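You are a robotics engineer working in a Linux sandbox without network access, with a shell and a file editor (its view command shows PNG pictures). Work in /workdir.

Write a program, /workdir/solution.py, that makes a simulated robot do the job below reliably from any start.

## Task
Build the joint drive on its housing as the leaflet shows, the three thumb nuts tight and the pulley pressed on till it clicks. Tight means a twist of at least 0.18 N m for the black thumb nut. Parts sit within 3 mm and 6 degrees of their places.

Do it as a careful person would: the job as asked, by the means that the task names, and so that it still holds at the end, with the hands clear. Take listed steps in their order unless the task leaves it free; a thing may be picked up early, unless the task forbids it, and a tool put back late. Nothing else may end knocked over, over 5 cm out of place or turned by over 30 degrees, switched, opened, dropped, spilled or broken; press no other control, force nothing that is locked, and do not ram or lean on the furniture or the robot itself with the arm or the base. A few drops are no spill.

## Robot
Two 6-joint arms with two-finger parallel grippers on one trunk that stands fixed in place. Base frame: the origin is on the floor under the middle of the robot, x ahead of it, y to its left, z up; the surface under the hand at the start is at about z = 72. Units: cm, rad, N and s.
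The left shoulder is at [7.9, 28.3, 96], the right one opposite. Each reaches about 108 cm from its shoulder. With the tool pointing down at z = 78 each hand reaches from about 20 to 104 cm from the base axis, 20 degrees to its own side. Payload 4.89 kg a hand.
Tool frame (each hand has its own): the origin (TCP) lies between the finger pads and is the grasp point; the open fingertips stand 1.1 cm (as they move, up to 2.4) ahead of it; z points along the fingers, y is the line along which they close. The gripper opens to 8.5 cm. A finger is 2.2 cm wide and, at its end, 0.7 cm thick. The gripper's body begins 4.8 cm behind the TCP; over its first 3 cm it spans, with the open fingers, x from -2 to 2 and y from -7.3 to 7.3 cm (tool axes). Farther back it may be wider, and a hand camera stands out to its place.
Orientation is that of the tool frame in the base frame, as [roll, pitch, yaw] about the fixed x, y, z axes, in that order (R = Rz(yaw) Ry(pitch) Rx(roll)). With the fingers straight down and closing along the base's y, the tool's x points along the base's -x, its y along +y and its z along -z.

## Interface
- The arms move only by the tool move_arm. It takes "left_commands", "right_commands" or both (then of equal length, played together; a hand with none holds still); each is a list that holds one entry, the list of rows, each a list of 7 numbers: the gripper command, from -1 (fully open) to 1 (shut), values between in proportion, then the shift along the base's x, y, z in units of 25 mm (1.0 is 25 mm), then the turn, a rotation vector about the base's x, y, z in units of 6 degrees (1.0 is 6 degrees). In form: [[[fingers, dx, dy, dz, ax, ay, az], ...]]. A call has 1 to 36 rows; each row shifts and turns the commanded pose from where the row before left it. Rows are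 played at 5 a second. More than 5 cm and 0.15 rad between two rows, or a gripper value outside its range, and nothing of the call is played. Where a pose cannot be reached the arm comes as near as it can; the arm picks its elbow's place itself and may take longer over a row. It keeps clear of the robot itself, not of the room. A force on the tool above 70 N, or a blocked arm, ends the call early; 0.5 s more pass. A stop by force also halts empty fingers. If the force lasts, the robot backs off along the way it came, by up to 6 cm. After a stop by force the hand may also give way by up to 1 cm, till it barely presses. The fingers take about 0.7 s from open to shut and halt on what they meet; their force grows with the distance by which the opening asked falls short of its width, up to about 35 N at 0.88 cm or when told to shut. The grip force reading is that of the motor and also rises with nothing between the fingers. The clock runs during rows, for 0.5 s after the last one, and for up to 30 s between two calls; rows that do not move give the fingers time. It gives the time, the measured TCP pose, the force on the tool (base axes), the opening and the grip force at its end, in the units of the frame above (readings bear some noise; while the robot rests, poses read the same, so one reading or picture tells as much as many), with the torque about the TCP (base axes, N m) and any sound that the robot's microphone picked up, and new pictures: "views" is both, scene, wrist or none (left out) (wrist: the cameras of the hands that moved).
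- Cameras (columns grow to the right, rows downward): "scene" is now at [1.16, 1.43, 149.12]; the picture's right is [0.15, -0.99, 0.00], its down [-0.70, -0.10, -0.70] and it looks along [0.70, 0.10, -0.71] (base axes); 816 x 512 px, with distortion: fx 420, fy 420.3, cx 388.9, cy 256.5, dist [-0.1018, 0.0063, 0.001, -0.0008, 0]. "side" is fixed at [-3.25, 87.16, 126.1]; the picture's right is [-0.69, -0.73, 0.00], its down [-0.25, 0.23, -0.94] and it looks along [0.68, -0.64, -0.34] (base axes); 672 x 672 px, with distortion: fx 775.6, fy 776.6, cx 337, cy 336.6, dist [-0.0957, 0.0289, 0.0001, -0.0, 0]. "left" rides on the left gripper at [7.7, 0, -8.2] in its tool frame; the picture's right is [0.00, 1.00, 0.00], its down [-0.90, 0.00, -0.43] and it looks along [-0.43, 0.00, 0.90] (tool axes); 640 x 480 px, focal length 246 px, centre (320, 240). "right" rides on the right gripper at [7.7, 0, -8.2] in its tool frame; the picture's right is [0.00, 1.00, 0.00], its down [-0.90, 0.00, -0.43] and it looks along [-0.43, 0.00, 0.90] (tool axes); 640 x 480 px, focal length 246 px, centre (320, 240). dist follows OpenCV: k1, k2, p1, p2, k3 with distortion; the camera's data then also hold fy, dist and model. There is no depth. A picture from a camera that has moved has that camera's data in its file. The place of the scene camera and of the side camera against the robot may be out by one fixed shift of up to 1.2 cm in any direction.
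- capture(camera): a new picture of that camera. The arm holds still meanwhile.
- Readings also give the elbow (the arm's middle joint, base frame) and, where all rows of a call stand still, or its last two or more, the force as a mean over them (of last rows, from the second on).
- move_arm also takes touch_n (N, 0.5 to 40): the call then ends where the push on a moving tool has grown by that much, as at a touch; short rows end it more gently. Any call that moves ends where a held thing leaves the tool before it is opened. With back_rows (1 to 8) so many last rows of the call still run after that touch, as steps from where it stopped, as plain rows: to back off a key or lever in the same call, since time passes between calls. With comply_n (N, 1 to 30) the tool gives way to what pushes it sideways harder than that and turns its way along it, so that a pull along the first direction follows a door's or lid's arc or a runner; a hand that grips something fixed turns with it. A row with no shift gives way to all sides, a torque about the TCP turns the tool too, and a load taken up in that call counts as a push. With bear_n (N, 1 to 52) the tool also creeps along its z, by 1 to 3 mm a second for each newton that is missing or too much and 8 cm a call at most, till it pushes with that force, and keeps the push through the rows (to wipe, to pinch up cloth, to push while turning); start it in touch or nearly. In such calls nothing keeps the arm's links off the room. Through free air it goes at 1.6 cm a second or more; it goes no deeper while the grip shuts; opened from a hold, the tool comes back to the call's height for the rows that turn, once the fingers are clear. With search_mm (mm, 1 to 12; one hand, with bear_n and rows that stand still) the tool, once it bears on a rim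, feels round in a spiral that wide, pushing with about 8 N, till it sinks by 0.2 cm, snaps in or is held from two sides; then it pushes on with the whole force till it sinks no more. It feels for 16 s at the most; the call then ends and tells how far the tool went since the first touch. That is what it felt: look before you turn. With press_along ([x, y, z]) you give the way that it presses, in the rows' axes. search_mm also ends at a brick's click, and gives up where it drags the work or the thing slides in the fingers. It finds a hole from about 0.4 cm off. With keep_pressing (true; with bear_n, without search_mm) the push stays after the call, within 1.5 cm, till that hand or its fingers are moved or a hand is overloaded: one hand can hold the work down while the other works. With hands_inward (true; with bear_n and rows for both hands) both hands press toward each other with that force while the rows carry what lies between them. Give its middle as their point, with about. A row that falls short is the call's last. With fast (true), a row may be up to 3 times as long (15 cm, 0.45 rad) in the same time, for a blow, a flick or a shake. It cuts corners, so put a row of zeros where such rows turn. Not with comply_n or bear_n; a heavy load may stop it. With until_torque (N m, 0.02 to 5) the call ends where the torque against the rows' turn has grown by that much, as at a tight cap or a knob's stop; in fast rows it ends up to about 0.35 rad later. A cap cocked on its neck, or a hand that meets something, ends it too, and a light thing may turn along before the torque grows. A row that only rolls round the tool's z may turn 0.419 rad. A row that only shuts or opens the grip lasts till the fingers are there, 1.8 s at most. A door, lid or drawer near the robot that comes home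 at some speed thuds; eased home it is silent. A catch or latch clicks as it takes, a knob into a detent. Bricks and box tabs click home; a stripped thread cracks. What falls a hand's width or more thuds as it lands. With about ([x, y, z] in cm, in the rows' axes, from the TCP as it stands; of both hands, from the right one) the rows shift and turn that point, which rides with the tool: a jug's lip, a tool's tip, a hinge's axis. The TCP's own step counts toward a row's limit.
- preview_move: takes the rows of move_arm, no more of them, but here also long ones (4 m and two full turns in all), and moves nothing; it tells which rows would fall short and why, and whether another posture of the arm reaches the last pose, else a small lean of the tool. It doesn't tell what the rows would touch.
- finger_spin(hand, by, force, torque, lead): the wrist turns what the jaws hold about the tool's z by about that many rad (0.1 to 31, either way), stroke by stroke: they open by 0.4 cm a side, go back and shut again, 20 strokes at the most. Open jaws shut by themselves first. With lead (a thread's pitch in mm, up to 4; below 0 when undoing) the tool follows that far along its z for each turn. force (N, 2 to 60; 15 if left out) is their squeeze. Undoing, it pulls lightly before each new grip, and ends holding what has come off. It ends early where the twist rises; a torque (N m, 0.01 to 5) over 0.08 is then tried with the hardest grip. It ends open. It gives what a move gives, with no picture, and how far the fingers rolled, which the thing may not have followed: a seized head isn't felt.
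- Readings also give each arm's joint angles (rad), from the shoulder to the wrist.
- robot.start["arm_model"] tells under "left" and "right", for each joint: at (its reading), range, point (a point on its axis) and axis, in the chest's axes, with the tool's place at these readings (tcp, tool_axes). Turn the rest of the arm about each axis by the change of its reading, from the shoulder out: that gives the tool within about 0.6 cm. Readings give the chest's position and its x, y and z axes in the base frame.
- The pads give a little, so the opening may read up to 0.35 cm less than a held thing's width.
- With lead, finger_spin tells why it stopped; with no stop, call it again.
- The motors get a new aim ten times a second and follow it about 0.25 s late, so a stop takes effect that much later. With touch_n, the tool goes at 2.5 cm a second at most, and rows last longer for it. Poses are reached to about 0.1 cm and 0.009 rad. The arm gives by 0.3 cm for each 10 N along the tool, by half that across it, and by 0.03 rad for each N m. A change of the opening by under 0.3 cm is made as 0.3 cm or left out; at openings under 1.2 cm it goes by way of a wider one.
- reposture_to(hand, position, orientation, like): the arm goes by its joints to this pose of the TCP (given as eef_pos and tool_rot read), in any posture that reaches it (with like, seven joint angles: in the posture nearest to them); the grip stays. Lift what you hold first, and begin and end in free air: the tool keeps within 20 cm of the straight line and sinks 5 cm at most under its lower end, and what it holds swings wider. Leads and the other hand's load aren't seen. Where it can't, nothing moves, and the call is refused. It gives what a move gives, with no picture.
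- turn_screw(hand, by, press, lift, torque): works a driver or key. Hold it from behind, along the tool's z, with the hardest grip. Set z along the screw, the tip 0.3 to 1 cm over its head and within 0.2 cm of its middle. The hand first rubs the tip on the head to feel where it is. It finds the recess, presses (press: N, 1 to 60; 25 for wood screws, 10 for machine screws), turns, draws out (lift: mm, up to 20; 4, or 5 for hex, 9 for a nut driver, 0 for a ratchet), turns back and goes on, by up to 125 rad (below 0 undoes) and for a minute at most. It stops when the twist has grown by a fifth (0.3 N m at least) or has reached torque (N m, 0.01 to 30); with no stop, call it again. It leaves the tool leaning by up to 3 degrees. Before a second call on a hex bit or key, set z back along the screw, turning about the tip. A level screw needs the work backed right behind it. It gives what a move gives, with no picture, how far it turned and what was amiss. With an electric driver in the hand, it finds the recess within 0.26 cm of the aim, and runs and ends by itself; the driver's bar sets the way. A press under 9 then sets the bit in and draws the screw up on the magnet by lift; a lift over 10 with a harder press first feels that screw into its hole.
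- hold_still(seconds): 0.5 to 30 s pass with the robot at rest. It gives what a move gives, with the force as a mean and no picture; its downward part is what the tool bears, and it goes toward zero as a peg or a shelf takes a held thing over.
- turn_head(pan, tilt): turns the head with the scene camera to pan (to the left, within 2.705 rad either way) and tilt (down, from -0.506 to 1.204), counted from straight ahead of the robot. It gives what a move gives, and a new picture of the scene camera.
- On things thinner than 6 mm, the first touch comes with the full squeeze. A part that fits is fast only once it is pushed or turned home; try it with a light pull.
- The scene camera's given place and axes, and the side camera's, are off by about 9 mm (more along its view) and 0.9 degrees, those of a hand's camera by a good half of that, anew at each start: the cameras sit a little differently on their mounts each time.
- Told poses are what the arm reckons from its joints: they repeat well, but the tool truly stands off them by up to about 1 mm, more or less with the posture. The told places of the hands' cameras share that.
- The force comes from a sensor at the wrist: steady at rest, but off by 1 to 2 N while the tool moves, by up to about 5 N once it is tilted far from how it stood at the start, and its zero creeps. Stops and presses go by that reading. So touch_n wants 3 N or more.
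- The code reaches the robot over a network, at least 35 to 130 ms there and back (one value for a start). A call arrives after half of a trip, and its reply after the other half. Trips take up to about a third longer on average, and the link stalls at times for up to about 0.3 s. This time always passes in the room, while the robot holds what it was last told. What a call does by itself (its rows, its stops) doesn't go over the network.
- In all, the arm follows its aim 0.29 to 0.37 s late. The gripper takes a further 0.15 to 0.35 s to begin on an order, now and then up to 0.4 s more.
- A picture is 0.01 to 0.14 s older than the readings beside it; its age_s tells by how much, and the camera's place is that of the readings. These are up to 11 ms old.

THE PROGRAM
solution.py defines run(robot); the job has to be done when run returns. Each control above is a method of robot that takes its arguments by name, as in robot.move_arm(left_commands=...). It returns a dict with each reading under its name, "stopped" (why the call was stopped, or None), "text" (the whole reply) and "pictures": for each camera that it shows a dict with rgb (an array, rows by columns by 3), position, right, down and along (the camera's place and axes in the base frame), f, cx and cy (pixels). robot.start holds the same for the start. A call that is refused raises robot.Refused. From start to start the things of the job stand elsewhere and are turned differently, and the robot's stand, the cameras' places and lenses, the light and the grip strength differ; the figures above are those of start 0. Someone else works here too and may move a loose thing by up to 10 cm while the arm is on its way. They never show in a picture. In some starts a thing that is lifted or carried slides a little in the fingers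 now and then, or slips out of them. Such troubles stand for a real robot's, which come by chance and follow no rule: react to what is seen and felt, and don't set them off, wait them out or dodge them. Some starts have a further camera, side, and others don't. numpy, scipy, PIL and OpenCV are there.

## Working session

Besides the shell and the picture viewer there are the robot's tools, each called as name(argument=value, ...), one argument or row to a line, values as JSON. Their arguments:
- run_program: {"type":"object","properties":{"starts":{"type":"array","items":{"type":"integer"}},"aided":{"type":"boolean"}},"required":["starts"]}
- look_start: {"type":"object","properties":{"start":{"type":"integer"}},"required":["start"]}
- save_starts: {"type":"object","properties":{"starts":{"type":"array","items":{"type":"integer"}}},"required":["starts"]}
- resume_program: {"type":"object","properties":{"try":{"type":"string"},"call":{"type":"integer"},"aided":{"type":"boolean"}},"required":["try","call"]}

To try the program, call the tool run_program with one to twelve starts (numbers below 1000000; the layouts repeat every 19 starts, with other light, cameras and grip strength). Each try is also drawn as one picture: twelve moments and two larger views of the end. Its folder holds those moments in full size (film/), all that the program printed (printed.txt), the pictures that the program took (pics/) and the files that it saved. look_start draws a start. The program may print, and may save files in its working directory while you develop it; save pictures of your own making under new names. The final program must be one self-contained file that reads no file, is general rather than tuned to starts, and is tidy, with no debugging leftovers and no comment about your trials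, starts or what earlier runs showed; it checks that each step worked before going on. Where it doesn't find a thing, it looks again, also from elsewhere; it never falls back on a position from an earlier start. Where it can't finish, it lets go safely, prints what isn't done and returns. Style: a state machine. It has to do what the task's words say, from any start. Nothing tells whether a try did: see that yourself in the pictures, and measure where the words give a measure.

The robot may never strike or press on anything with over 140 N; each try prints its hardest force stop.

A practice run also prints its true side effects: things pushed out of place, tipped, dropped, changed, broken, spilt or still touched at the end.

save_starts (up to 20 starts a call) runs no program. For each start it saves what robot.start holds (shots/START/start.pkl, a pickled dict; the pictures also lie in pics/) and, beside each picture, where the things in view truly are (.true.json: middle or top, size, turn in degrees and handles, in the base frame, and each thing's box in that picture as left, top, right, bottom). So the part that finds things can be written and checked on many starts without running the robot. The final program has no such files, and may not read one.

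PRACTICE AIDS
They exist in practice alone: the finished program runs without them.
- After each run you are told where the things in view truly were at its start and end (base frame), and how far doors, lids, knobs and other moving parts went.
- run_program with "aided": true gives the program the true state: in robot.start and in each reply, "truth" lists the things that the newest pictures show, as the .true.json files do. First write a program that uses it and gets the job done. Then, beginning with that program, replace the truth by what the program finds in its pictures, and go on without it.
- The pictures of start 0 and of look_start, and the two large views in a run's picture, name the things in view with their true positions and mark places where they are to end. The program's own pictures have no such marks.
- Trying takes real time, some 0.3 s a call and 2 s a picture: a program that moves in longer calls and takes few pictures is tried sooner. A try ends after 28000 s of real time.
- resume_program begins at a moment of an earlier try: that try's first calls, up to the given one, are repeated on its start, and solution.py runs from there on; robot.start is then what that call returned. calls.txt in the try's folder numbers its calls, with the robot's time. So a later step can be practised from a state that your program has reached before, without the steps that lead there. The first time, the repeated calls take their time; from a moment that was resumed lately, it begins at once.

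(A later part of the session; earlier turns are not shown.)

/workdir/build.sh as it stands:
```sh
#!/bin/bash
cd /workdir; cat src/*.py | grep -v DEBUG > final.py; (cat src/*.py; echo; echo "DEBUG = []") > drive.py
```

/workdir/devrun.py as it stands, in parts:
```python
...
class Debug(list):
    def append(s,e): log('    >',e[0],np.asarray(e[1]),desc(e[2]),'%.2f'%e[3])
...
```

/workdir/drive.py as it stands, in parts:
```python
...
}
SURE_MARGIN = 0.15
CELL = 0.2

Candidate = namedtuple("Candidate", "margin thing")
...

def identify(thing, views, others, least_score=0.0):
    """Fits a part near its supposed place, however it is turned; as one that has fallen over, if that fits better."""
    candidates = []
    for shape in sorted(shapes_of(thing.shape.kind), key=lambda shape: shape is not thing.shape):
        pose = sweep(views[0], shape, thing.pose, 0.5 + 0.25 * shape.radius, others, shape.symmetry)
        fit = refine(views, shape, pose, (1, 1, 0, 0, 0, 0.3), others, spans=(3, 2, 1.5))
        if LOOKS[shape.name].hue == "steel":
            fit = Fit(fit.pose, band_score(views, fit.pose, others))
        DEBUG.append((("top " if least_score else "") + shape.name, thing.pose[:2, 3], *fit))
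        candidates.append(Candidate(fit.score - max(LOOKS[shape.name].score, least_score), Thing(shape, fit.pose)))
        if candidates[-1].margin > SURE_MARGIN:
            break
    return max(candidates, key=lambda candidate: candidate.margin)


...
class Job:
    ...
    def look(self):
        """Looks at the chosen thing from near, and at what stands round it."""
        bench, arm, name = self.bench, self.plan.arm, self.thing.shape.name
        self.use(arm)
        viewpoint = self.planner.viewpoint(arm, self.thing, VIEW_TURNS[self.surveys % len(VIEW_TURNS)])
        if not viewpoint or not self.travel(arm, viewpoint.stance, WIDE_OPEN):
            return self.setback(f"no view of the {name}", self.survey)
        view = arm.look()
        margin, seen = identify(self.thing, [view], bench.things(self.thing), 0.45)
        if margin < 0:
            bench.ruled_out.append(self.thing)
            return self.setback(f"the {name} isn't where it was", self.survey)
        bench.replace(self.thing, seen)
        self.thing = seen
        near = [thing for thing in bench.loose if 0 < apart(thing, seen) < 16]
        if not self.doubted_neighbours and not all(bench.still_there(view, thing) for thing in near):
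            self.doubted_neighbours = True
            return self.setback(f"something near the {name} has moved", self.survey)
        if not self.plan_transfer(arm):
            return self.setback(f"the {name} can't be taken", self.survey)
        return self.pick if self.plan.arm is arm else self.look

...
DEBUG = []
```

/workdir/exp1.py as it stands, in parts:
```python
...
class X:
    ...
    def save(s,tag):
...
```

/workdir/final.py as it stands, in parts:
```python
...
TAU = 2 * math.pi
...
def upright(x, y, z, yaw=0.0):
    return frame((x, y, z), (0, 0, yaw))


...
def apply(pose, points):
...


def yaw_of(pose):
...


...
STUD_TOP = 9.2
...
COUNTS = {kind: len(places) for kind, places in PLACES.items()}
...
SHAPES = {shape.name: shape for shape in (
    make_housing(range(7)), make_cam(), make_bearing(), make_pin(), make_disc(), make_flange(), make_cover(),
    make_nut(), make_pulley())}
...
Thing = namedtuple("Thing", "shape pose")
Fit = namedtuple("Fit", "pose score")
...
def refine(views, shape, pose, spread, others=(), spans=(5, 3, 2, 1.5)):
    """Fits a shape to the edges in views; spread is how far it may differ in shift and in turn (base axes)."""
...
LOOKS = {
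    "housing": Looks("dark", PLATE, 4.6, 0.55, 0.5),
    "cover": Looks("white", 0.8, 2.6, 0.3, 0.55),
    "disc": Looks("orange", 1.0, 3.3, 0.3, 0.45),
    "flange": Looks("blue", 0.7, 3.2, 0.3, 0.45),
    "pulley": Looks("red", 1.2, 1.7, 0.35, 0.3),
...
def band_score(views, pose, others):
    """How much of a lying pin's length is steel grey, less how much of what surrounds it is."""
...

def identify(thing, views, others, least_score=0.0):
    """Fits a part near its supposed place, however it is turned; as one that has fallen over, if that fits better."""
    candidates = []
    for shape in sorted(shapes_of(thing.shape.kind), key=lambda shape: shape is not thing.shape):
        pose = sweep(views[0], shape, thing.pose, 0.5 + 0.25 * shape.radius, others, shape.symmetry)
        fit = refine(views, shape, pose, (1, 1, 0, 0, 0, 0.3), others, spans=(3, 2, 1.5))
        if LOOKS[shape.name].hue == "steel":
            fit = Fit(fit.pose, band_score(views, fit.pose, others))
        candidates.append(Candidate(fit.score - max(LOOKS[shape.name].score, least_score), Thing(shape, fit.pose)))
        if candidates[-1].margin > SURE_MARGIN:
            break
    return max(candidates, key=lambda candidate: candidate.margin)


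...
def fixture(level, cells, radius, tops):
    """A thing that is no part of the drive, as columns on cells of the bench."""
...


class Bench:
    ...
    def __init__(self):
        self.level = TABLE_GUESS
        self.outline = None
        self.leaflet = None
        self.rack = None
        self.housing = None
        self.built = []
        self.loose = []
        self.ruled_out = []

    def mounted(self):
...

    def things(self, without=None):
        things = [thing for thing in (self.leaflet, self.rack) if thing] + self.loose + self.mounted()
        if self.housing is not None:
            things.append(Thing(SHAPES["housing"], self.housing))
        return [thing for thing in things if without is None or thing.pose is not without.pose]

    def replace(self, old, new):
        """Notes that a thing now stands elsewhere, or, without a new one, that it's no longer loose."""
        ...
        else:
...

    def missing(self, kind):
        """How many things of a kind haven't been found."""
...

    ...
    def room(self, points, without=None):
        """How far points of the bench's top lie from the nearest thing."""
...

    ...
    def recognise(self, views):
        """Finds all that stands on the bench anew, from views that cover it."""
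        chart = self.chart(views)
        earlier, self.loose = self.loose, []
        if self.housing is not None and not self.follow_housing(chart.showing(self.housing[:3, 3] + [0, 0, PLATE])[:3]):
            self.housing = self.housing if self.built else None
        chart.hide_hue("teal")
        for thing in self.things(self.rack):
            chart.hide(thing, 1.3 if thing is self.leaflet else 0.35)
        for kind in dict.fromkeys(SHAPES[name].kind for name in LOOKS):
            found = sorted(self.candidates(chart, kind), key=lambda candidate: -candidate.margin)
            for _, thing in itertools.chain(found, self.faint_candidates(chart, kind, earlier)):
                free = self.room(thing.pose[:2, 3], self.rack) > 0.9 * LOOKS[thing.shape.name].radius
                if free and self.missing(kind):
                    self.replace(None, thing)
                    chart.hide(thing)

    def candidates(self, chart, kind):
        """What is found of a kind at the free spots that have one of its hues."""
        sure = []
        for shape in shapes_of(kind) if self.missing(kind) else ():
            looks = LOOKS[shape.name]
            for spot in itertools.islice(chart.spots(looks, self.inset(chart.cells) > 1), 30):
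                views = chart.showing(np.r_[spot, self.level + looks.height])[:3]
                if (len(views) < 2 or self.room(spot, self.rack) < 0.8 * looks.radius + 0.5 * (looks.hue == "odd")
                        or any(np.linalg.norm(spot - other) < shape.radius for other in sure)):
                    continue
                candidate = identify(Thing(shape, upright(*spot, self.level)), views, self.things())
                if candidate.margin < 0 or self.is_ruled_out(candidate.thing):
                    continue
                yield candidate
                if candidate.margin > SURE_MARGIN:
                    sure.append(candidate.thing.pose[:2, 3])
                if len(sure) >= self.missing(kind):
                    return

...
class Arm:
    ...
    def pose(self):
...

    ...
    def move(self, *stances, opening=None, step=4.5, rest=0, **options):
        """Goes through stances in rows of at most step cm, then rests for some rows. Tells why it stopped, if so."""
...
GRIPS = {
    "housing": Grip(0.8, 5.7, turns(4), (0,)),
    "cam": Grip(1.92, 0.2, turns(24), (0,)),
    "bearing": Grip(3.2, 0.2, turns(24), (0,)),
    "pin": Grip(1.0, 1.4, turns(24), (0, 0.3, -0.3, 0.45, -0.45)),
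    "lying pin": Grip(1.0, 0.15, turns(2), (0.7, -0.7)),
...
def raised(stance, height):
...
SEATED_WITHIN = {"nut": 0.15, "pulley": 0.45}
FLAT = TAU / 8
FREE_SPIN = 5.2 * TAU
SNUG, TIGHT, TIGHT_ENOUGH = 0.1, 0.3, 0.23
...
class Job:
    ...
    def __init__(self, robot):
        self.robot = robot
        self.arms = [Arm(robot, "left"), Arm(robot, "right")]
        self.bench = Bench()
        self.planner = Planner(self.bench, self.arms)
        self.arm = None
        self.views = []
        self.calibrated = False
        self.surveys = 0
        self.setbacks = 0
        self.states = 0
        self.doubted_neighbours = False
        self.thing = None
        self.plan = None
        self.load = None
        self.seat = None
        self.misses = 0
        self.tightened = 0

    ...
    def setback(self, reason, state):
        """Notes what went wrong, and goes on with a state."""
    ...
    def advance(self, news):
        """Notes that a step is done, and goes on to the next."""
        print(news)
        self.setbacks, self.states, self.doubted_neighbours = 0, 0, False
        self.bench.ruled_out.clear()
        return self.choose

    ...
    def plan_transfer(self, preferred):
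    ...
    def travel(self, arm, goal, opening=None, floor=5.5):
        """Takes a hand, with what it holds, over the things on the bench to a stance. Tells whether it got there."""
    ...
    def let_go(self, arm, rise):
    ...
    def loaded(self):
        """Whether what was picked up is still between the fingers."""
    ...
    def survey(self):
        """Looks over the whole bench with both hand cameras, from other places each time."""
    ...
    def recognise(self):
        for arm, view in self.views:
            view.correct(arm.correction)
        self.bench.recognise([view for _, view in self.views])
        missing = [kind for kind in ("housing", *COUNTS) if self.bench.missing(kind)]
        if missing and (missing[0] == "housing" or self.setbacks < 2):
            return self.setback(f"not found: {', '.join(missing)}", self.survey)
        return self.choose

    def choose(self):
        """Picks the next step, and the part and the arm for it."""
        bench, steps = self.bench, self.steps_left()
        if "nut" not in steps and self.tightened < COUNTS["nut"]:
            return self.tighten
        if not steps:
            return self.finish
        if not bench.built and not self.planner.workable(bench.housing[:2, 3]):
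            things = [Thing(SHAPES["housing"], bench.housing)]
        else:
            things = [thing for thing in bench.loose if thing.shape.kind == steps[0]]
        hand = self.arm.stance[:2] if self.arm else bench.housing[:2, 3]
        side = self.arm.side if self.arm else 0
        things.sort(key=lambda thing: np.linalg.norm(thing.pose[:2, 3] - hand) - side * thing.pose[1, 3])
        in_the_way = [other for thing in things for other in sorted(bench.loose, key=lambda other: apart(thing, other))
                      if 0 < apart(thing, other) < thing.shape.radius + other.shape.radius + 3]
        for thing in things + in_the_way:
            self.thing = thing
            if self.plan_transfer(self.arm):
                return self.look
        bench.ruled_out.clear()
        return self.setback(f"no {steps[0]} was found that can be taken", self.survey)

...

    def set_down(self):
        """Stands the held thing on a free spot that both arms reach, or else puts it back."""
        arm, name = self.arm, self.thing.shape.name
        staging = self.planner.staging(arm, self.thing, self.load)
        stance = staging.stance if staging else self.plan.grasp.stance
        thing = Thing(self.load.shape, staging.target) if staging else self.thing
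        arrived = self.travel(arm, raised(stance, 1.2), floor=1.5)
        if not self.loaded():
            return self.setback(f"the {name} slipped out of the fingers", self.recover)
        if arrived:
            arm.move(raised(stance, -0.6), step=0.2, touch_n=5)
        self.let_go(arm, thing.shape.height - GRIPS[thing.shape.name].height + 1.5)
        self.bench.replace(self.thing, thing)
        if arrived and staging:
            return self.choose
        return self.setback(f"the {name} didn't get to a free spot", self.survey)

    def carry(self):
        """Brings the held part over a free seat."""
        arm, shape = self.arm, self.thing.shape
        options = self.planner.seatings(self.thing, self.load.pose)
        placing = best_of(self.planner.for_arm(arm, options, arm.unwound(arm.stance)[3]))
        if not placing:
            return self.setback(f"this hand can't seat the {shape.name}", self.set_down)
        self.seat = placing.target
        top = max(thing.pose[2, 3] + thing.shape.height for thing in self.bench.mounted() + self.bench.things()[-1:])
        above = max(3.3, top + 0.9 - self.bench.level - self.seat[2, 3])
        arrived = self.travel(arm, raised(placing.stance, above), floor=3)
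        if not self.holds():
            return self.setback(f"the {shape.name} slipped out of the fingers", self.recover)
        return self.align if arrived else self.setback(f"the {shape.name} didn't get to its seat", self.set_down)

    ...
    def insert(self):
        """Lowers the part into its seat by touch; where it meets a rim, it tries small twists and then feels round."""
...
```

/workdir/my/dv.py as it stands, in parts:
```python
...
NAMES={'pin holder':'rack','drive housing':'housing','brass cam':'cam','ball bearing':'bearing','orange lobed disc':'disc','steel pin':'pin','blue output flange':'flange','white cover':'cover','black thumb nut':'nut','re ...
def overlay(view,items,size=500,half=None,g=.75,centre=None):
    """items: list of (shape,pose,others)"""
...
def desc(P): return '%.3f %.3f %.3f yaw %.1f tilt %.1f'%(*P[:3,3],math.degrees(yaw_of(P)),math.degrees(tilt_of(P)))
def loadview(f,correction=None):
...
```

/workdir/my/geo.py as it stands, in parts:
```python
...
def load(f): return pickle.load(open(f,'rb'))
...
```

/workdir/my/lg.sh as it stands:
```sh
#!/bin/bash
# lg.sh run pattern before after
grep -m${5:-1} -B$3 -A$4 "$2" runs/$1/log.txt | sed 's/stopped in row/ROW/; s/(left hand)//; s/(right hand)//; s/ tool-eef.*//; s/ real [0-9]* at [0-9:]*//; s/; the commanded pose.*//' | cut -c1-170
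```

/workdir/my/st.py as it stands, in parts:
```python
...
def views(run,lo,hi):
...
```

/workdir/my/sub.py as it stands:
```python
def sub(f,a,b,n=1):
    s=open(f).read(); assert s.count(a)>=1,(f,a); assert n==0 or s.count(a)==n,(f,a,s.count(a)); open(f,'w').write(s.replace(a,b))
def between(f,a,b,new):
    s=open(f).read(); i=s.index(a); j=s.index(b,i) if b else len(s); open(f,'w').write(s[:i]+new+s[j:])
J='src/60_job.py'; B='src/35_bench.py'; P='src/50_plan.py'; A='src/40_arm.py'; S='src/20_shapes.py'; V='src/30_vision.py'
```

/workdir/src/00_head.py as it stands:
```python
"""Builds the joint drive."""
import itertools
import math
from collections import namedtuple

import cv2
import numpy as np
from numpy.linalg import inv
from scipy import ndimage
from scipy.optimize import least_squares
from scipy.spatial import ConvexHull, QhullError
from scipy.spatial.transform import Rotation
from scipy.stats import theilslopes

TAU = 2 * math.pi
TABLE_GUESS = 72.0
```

```bash
cd /workdir; cat > /tmp/e.py <<'EOF'
import sys; sys.path.insert(0,'my')
from sub import *
sub(B,'''        if LOOKS[shape.name].hue == "steel":
            fit = Fit(fit.pose, band_score(views, fit.pose, others))
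''','''        if LOOKS[shape.name].hue == "steel":
            fit = Fit(fit.pose, band_score(views, fit.pose, others))
        elif shape.radius > 3 and 0.2 < fit.score < 0.6:
            fit = fit_askew(views, shape, fit.pose, others)
''')
sub(B,'''def identify(''','''def fit_askew(views, shape, pose, others):
    """Fits a wide part that may rest on another with its edge, and gives the upright pose nearest to that."""
    fit = refine(views, shape, pose, (1, 1, 0.4, 0.12, 0.12, 0.3), others, spans=(5, 4, 3, 2, 1.5))
    x, y, _ = apply(fit.pose, (0, 0, shape.height / 2))
    return Fit(upright(x, y, max(fit.pose[2, 3], pose[2, 3]), yaw_of(fit.pose)), fit.score)


def identify(''')
sub(B,'''> 0.9 * LOOKS[thing.shape.name].radius
''','''> 0.9 * min(LOOKS[thing.shape.name].radius, 1.5)
''')
sub(B,'''                if (len(views) < 2 or self.room(spot, self.rack) < 0.8 * looks.radius + 0.5 * (looks.hue == "odd")
''','''                if (len(views) < 2 or self.room(spot, self.rack) < least_room
''')
sub(B,'''            looks = LOOKS[shape.name]
            for spot in''','''            looks = LOOKS[shape.name]
            least_room = 0.8 * min(looks.radius, 1.5) + 0.5 * (looks.hue == "odd")
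            for spot in''')
sub(B,'''        self.ruled_out = []
''','''        self.blocked = []
        self.ruled_out = []
''')
sub(B,'''if thing] + self.loose + self.mounted()''','''if thing] + self.blocked + self.loose + self.mounted()''')
sub(B,'''        earlier, self.loose = self.loose, []
''','''        earlier, self.loose, self.blocked = self.loose, [], []
''')
between(J,'''    def set_down(self):''','''    def carry(self):''','''    def set_down(self):
        """Stands the held thing on a free spot that both arms reach, or else puts it back."""
        arm, bench, name = self.arm, self.bench, self.thing.shape.name
        staging = self.planner.staging(arm, self.thing, self.load)
        stance = staging.stance if staging else self.plan.grasp.stance
        thing = Thing(self.load.shape, staging.target) if staging else self.thing
        self.travel(arm, raised(stance, OVER_PARTS), floor=OVER_PARTS)
        if not self.loaded():
            return self.setback(f"the {name} slipped out of the fingers", self.recover)
        if not arm.move(raised(stance, 1.2), step=0.5, touch_n=6):
            arm.move(raised(stance, -0.6), step=0.2, touch_n=5)
        if arm.pose[2, 3] > stance[2] + 0.3 and not bench.blocked:
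            bench.blocked.append(fixture(bench.level, thing.pose[None, :2, 3], thing.shape.radius + 2, 2.5))
            return self.setback(f"the {name} met something before it stood", self.set_down)
        self.let_go(arm, thing.shape.height - GRIPS[thing.shape.name].height + 1.5)
        bench.replace(self.thing, thing)
        if not staging:
            return self.setback(f"no free spot for the {name}", self.survey)
        return self.survey if bench.blocked else self.choose

''')
sub(J,'''        top = max(thing.pose[2, 3] + thing.shape.height for thing in self.bench.mounted() + self.bench.things()[-1:])
        above = max(3.3, top + 0.9 - self.bench.level - self.seat[2, 3])
        arrived = self.travel(arm, raised(placing.stance, above), floor=3)
''','''        top = max([STUD_TOP] + [seat[2, 3] + part.height for part, seat in self.bench.built])
        arrived = self.travel(arm, raised(placing.stance, max(3.3, top + 0.9 - self.seat[2, 3])), floor=OVER_PARTS)
''')
sub(J,'''FLAT = TAU / 8
''','''OVER_PARTS = 4.5
FLAT = TAU / 8
''')
sub(J,'''        self.surveys = 0
''','''        self.surveys = 0
        self.survey_is_fresh = False
''')
sub(J,'''        self.setbacks, self.states, self.doubted_neighbours = 0, 0, False
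''','''        self.setbacks = self.states = 0
        self.survey_is_fresh = self.doubted_neighbours = False
''')
sub(J,'''        self.bench.recognise([view for _, view in self.views])
''','''        self.bench.recognise([view for _, view in self.views])
        self.survey_is_fresh = True
''')
sub(J,'''        """Picks the next step, and the part and the arm for it."""''','''        """Picks the next step, and the part and the arm for it. Setting a thing down needs a fresh survey."""''')
sub(J,'''            if self.plan_transfer(self.arm):
                return self.look
''','''            if self.plan_transfer(self.arm):
                return self.look if self.plan.direct or self.survey_is_fresh else self.survey
''')
EOF
python3 /tmp/e.py; ./build.sh; python3 my/lint.py final.py | grep -E "undefined|long|unused (glob|meth|attr)|shadow" | grep -vE " (shape|kind|hole)$"; cat > /tmp/t.py <<'EOF'
import sys; sys.path.insert(0,'my')
from st import *
v=loadview('runs/026_start84/0189_look_flange.vw'); th=[Thing(SHAPES[n],p) for n,p in v.meta['loose']]; me=[t for t in th if t.shape.name=='flange'][0]
c=identify(me,[v],[t for t in th if t is not me],.45); print(c.margin,desc(c.thing.pose))
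for lo in (190,208,226,244):
    b,V=views('026_start84',lo,lo+16); drive.DEBUG.clear(); b.recognise(V); print(len(V),[(e[0],desc(e[2]),round(e[3],2)) for e in drive.DEBUG if e[0] in('flange','cover')],[k for k in COUNTS if b.missing(k)])
fl=[t for t in b.loose if t.shape.name=='flange']
if fl: c=identify(fl[0],[v],b.things(fl[0]),.45); print(c.margin,desc(c.thing.pose))
EOF
python3 /tmp/t.py; grep -h "> \(top \)\?\(flange\|cover\|disc\) " runs/026*/log.txt | awk '{print $NF}' | sort -n | head -30 | tr '\n' ' '
```

```text
unused globals {'run'}
0.55 67.973 0.139 72.350 yaw 44.4 tilt 0.0
8 [('cover', '76.971 2.418 72.001 yaw 109.2 tilt 0.0', 0.74), ('flange', '67.995 0.184 72.359 yaw 44.5 tilt 0.0', 0.85)] []
8 [('cover', '76.958 2.432 72.001 yaw 109.4 tilt 0.0', 0.88), ('flange', '67.977 0.178 72.368 yaw 44.3 tilt 0.0', 0.86)] []
8 [('cover', '76.975 2.421 72.001 yaw 109.4 tilt 0.0', 0.74), ('flange', '67.998 0.181 72.368 yaw 44.5 tilt 0.0', 0.86)] []
8 [('cover', '76.978 2.417 72.001 yaw 109.4 tilt 0.0', 0.86), ('flange', '68.236 0.106 72.001 yaw 43.9 tilt 0.0', 0.62)] []
0.55 67.976 0.140 72.351 yaw 44.4 tilt 0.0
0.00 0.16 0.17 0.18 0.23 0.26 0.29 0.42 0.43 0.43 0.44 0.46 0.46 0.53 0.62 0.62 0.68 0.70 0.73 0.74 0.74 0.74 0.75 0.75 0.77 0.78 0.78 0.79 0.79 0.80 
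```

```bash
cd /workdir; cat > /tmp/e.py <<'EOF'
import sys; sys.path.insert(0,'my')
from sub import *
sub(J,'''        margin, seen = identify(self.thing, [view], bench.things(self.thing), 0.45)
''','''        standing = upright(*self.thing.pose[:2, 3], bench.level, yaw_of(self.thing.pose))
        margin, seen = identify(Thing(self.thing.shape, standing), [view], bench.things(self.thing), 0.45)
''')
EOF
python3 /tmp/e.py; ./build.sh; grep -h "> top " runs/02[56]*/log.txt | awk '{print $3,$NF}' | sort -k2 -n | head -24 | tr '\n' ';'; echo; python3 - <<'EOF'
import sys; sys.path.insert(0,'my')
from dv import *
for r in sorted(glob.glob('runs/02[256]_start*')):
    seen={}; ev=[]; prevf=''
    for f in sorted(glob.glob(r+'/0*.vw')):
        d=pickle.load(open(f,'rb'))
        if not d.get('truth'): continue
        for t in d['truth']:
            n=t['name']
            if n in('steel pin','black thumb nut'): continue
            c=np.array(t['centre'])
            if n in seen and np.linalg.norm(seen[n]-c)>1.8 and abs(seen[n][2]-c[2])<.2 and NAMES[n] not in prevf.split('_')[-1]*(('pick' in prevf)): ev.append((NAMES[n],os.path.basename(f)[:-3],round(float(np.linalg.norm(seen[n]-c)),1)))
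            seen[n]=c
        prevf=os.path.basename(f)
    if ev: print(r[5:],ev)
print(sorted(seen))
EOF
my/lg.sh 026_start94 "isn't between" 9 0; my/lg.sh 026_start82 "can't seat" 5 0
```

```text
flange 0.00;leaning 0.00;lying 0.00;lying 0.00;nut 0.00;upturned 0.00;cover 0.06;lying 0.31;lying 0.31;lying 0.31;lying 0.33;lying 0.33;lying 0.35;lying 0.38;flange 0.42;housing 0.52;housing 0.55;cam 0.56;pin 0.57;pin 0.57;pin 0.62;pin 0.64;pin 0.67;pin 0.67;
022_start40 [('disc', '0239_survey_disc', 3.0)]
025_start69 [('cover', '0181_look_cover', 8.2)]
025_start74 [('flange', '0019_calibrate_none', 9.7)]
026_start84 [('cover', '0073_look_pin', 9.0)]
026_start86 [('flange', '0037_look_cam', 8.9)]
026_start94 [('bearing', '0073_survey_bearing', 6.0)]
['ball bearing', 'blue output flange', 'brass cam', 'drive housing', 'orange lobed disc', 'white cover']
  #65 t132.6 r n10  [95.59, -9.31, 79.42] yaw 69.3 F [-0.7, 0.8, 0.0] T -0.05 w 8.47 
    0066_look_bearing.vw
    > top bearing [95.6  -9.38] 95.66 -9.30 72.05 y0.0 1.00
== pick (after call 66) bearing
  #67 t135.8 r n11  [95.5, -9.32, 76.63] yaw 15.1 F [0.6, 0.0, 0.1] T 0.0 w 5.02 
  #68 t137.3 r n4 {'touch_n': 6} [95.51, -9.31, 74.63] yaw 15.2 F [-0.1, -0.2, 0.5] T 0.02 w 5.02 
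  #69 t139.0 r n1  [95.51, -9.32, 74.63] yaw 15.2 F [-0.5, 0.0, 0.3] T 0.01 w 0.0 
  #70 t140.3 r n1  [95.51, -9.32, 74.63] yaw 15.2 F [-0.2, -0.4, 0.4] T 0.02 w 1.29 
  #71 t141.6 r n3  [95.52, -9.33, 76.62] yaw 15.1 F [0.3, -0.8, 0.6] T 0.03 w 1.29 
PRINT setback: the bearing isn't between the fingers
  #139 t266.1 l n5 {'touch_n': 6} [86.92, 11.35, 75.87] yaw -14.8 F [-0.4, -0.3, 1.1] T 0.0 w 2.83 
  #140 t267.7 l n1  [86.92, 11.35, 75.89] yaw -14.8 F [-0.4, -0.4, 0.8] T 0.0 w 1.01 
    0141_pick_pin.vw
    > held pin [-0.4   0.    3.82] -0.36 -0.02 3.82 y165.2 1.00
== carry (after call 141) pin
PRINT setback: this hand can't seat the pin
```

```bash
cd /workdir; grep "> top housing" runs/02[256]*/log.txt | cut -c6-100; python3 - <<'EOF'
import sys; sys.path.insert(0,'my')
from dv import *
from PIL import Image
import drive
ims=[]
for f in sorted(glob.glob('runs/026*/0*_look_housing.vw')):
    v=loadview(f); th=[Thing(SHAPES[n],p) for n,p in v.meta['loose']]; H=v.meta['H']; lv=v.meta['level']
    c=identify(Thing(SHAPES['housing'],upright(*H[:2,3],lv,yaw_of(H))),[v],th,.45); print(f[5:],desc(H),'->',desc(c.thing.pose),'%.2f'%c.margin)
    ims.append(overlay(v,[(c.thing.shape,c.thing.pose,th)],300))
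Image.fromarray(np.hstack(ims).astype(np.uint8)).save('my/hh.png')
EOF
```

```text
025_start63/log.txt:    > top housing [ 82.02 -15.75] 81.97 -15.89 72.15 y-45.0 0.94
025_start65/log.txt:    > top housing [93.41  7.15] 93.43 7.20 71.97 y-93.7 0.55
025_start71/log.txt:    > top housing [83.08 -1.17] 83.12 -1.24 72.12 y90.2 0.74
025_start73/log.txt:    > top housing [81.48 -1.75] 81.51 -1.79 71.97 y63.3 0.93
026_start82/log.txt:    > top housing [ 82.03 -15.8 ] 82.05 -15.76 72.08 y-45.3 0.92
026_start84/log.txt:    > top housing [93.39  7.25] 93.40 7.21 71.94 y-93.7 0.52
026_start90/log.txt:    > top housing [83.12 -1.24] 83.06 -1.20 72.11 y89.8 0.77
026_start92/log.txt:    > top housing [81.57 -1.78] 81.47 -1.72 72.00 y63.0 0.72
026_start82/0036_look_housing.vw 82.027 -15.795 72.076 yaw -44.9 tilt 0.0 -> 82.053 -15.766 72.059 yaw -45.2 tilt 0.0 0.43
026_start84/0036_look_housing.vw 93.393 7.247 71.940 yaw -93.7 tilt 0.0 -> 93.384 7.218 72.001 yaw -93.7 tilt 0.0 0.32
026_start90/0036_look_housing.vw 83.123 -1.238 72.107 yaw 89.8 tilt 0.0 -> 83.067 -1.201 72.090 yaw 89.8 tilt 0.0 0.33
026_start92/0036_look_housing.vw 81.571 -1.782 72.002 yaw 63.2 tilt 0.0 -> 81.477 -1.709 71.960 yaw 63.0 tilt 0.0 0.38
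```

View /workdir/my/hh.png

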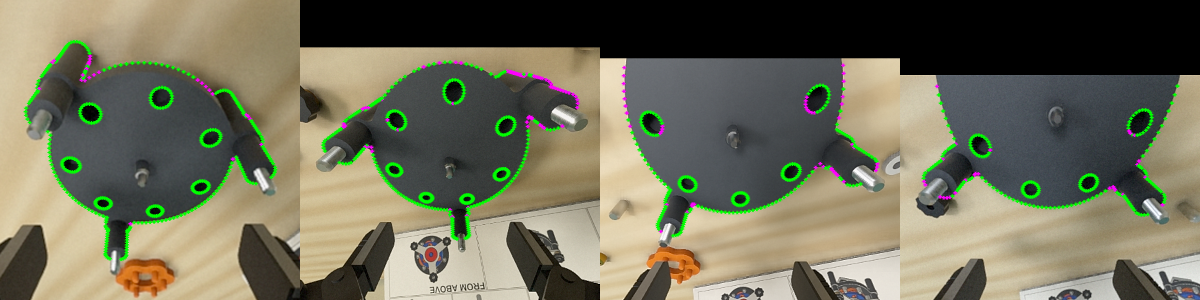

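```bash
cd /workdir; cat > /tmp/e.py <<'EOF'
import sys; sys.path.insert(0,'my')
from sub import *
sub(B,'def identify(thing, views, others, least_score=0.0):','def identify(thing, views, others, least_score=None):')
sub(B,'''fit.score - max(LOOKS[shape.name].score, least_score), Thing''','''fit.score - (least_score or LOOKS[shape.name].score), Thing''')
sub('src/00_head.py','''"""Builds the joint drive."""
''','''"""Builds the joint drive on its housing.

Both hand cameras survey the bench and are calibrated on the housing. Then, in the leaflet's order, each part is looked
at from near, picked up, lined up with its seat in one picture, lowered by touch and checked in another picture. The
nuts are run down, and tightened while the other hand holds the drive; the pulley is pressed till it clicks. A thing
that has slid in the fingers, has fallen over or is out of one arm's reach is first stood on a free spot.

Lengths are in cm and angles in rad. Poses are 4 x 4 matrices; a part's origin is the middle of its foot.
"""
''')
sub('src/00_head.py','TABLE_GUESS = 72.0\n','')
sub(B,'''SURE_MARGIN = 0.15
''','''SURE_MARGIN = 0.15
ROUGH_LEVEL = 72.0
''')
sub(B,'TABLE_GUESS','ROUGH_LEVEL')
EOF
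python3 /tmp/e.py; ./build.sh; python3 my/lint.py final.py | grep -E "undefined|long|unused (glob|meth|attr)|shadow" | grep -vE " (shape|kind|hole)$"; head -26 final.py | tail -9; python3 my/t8.py 026_start94 | cut -c1-200; cp final.py solution.py; cp final.py my/final_027.py; cp drive.py my/drive_027.py; python3 -c "import solution"; grep -n "open(\|DEBUG\|import os" solution.py
```

```text
unused globals {'run'}
from scipy.optimize import least_squares
from scipy.spatial import ConvexHull, QhullError
from scipy.spatial.transform import Rotation
from scipy.stats import theilslopes

TAU = 2 * math.pi


# ---------------------------------------------------------------- geometry
t94 2 {'pin': 1} [('el pin', [79.7, 13.6], 0)] [('pulley', array([ 73.2, -19.4]))]
t94 36 {} [] [('pulley', array([ 73.2, -19.4]))]
t94 73 {} [] [('pulley', array([ 73.2, -19.4]))]
```

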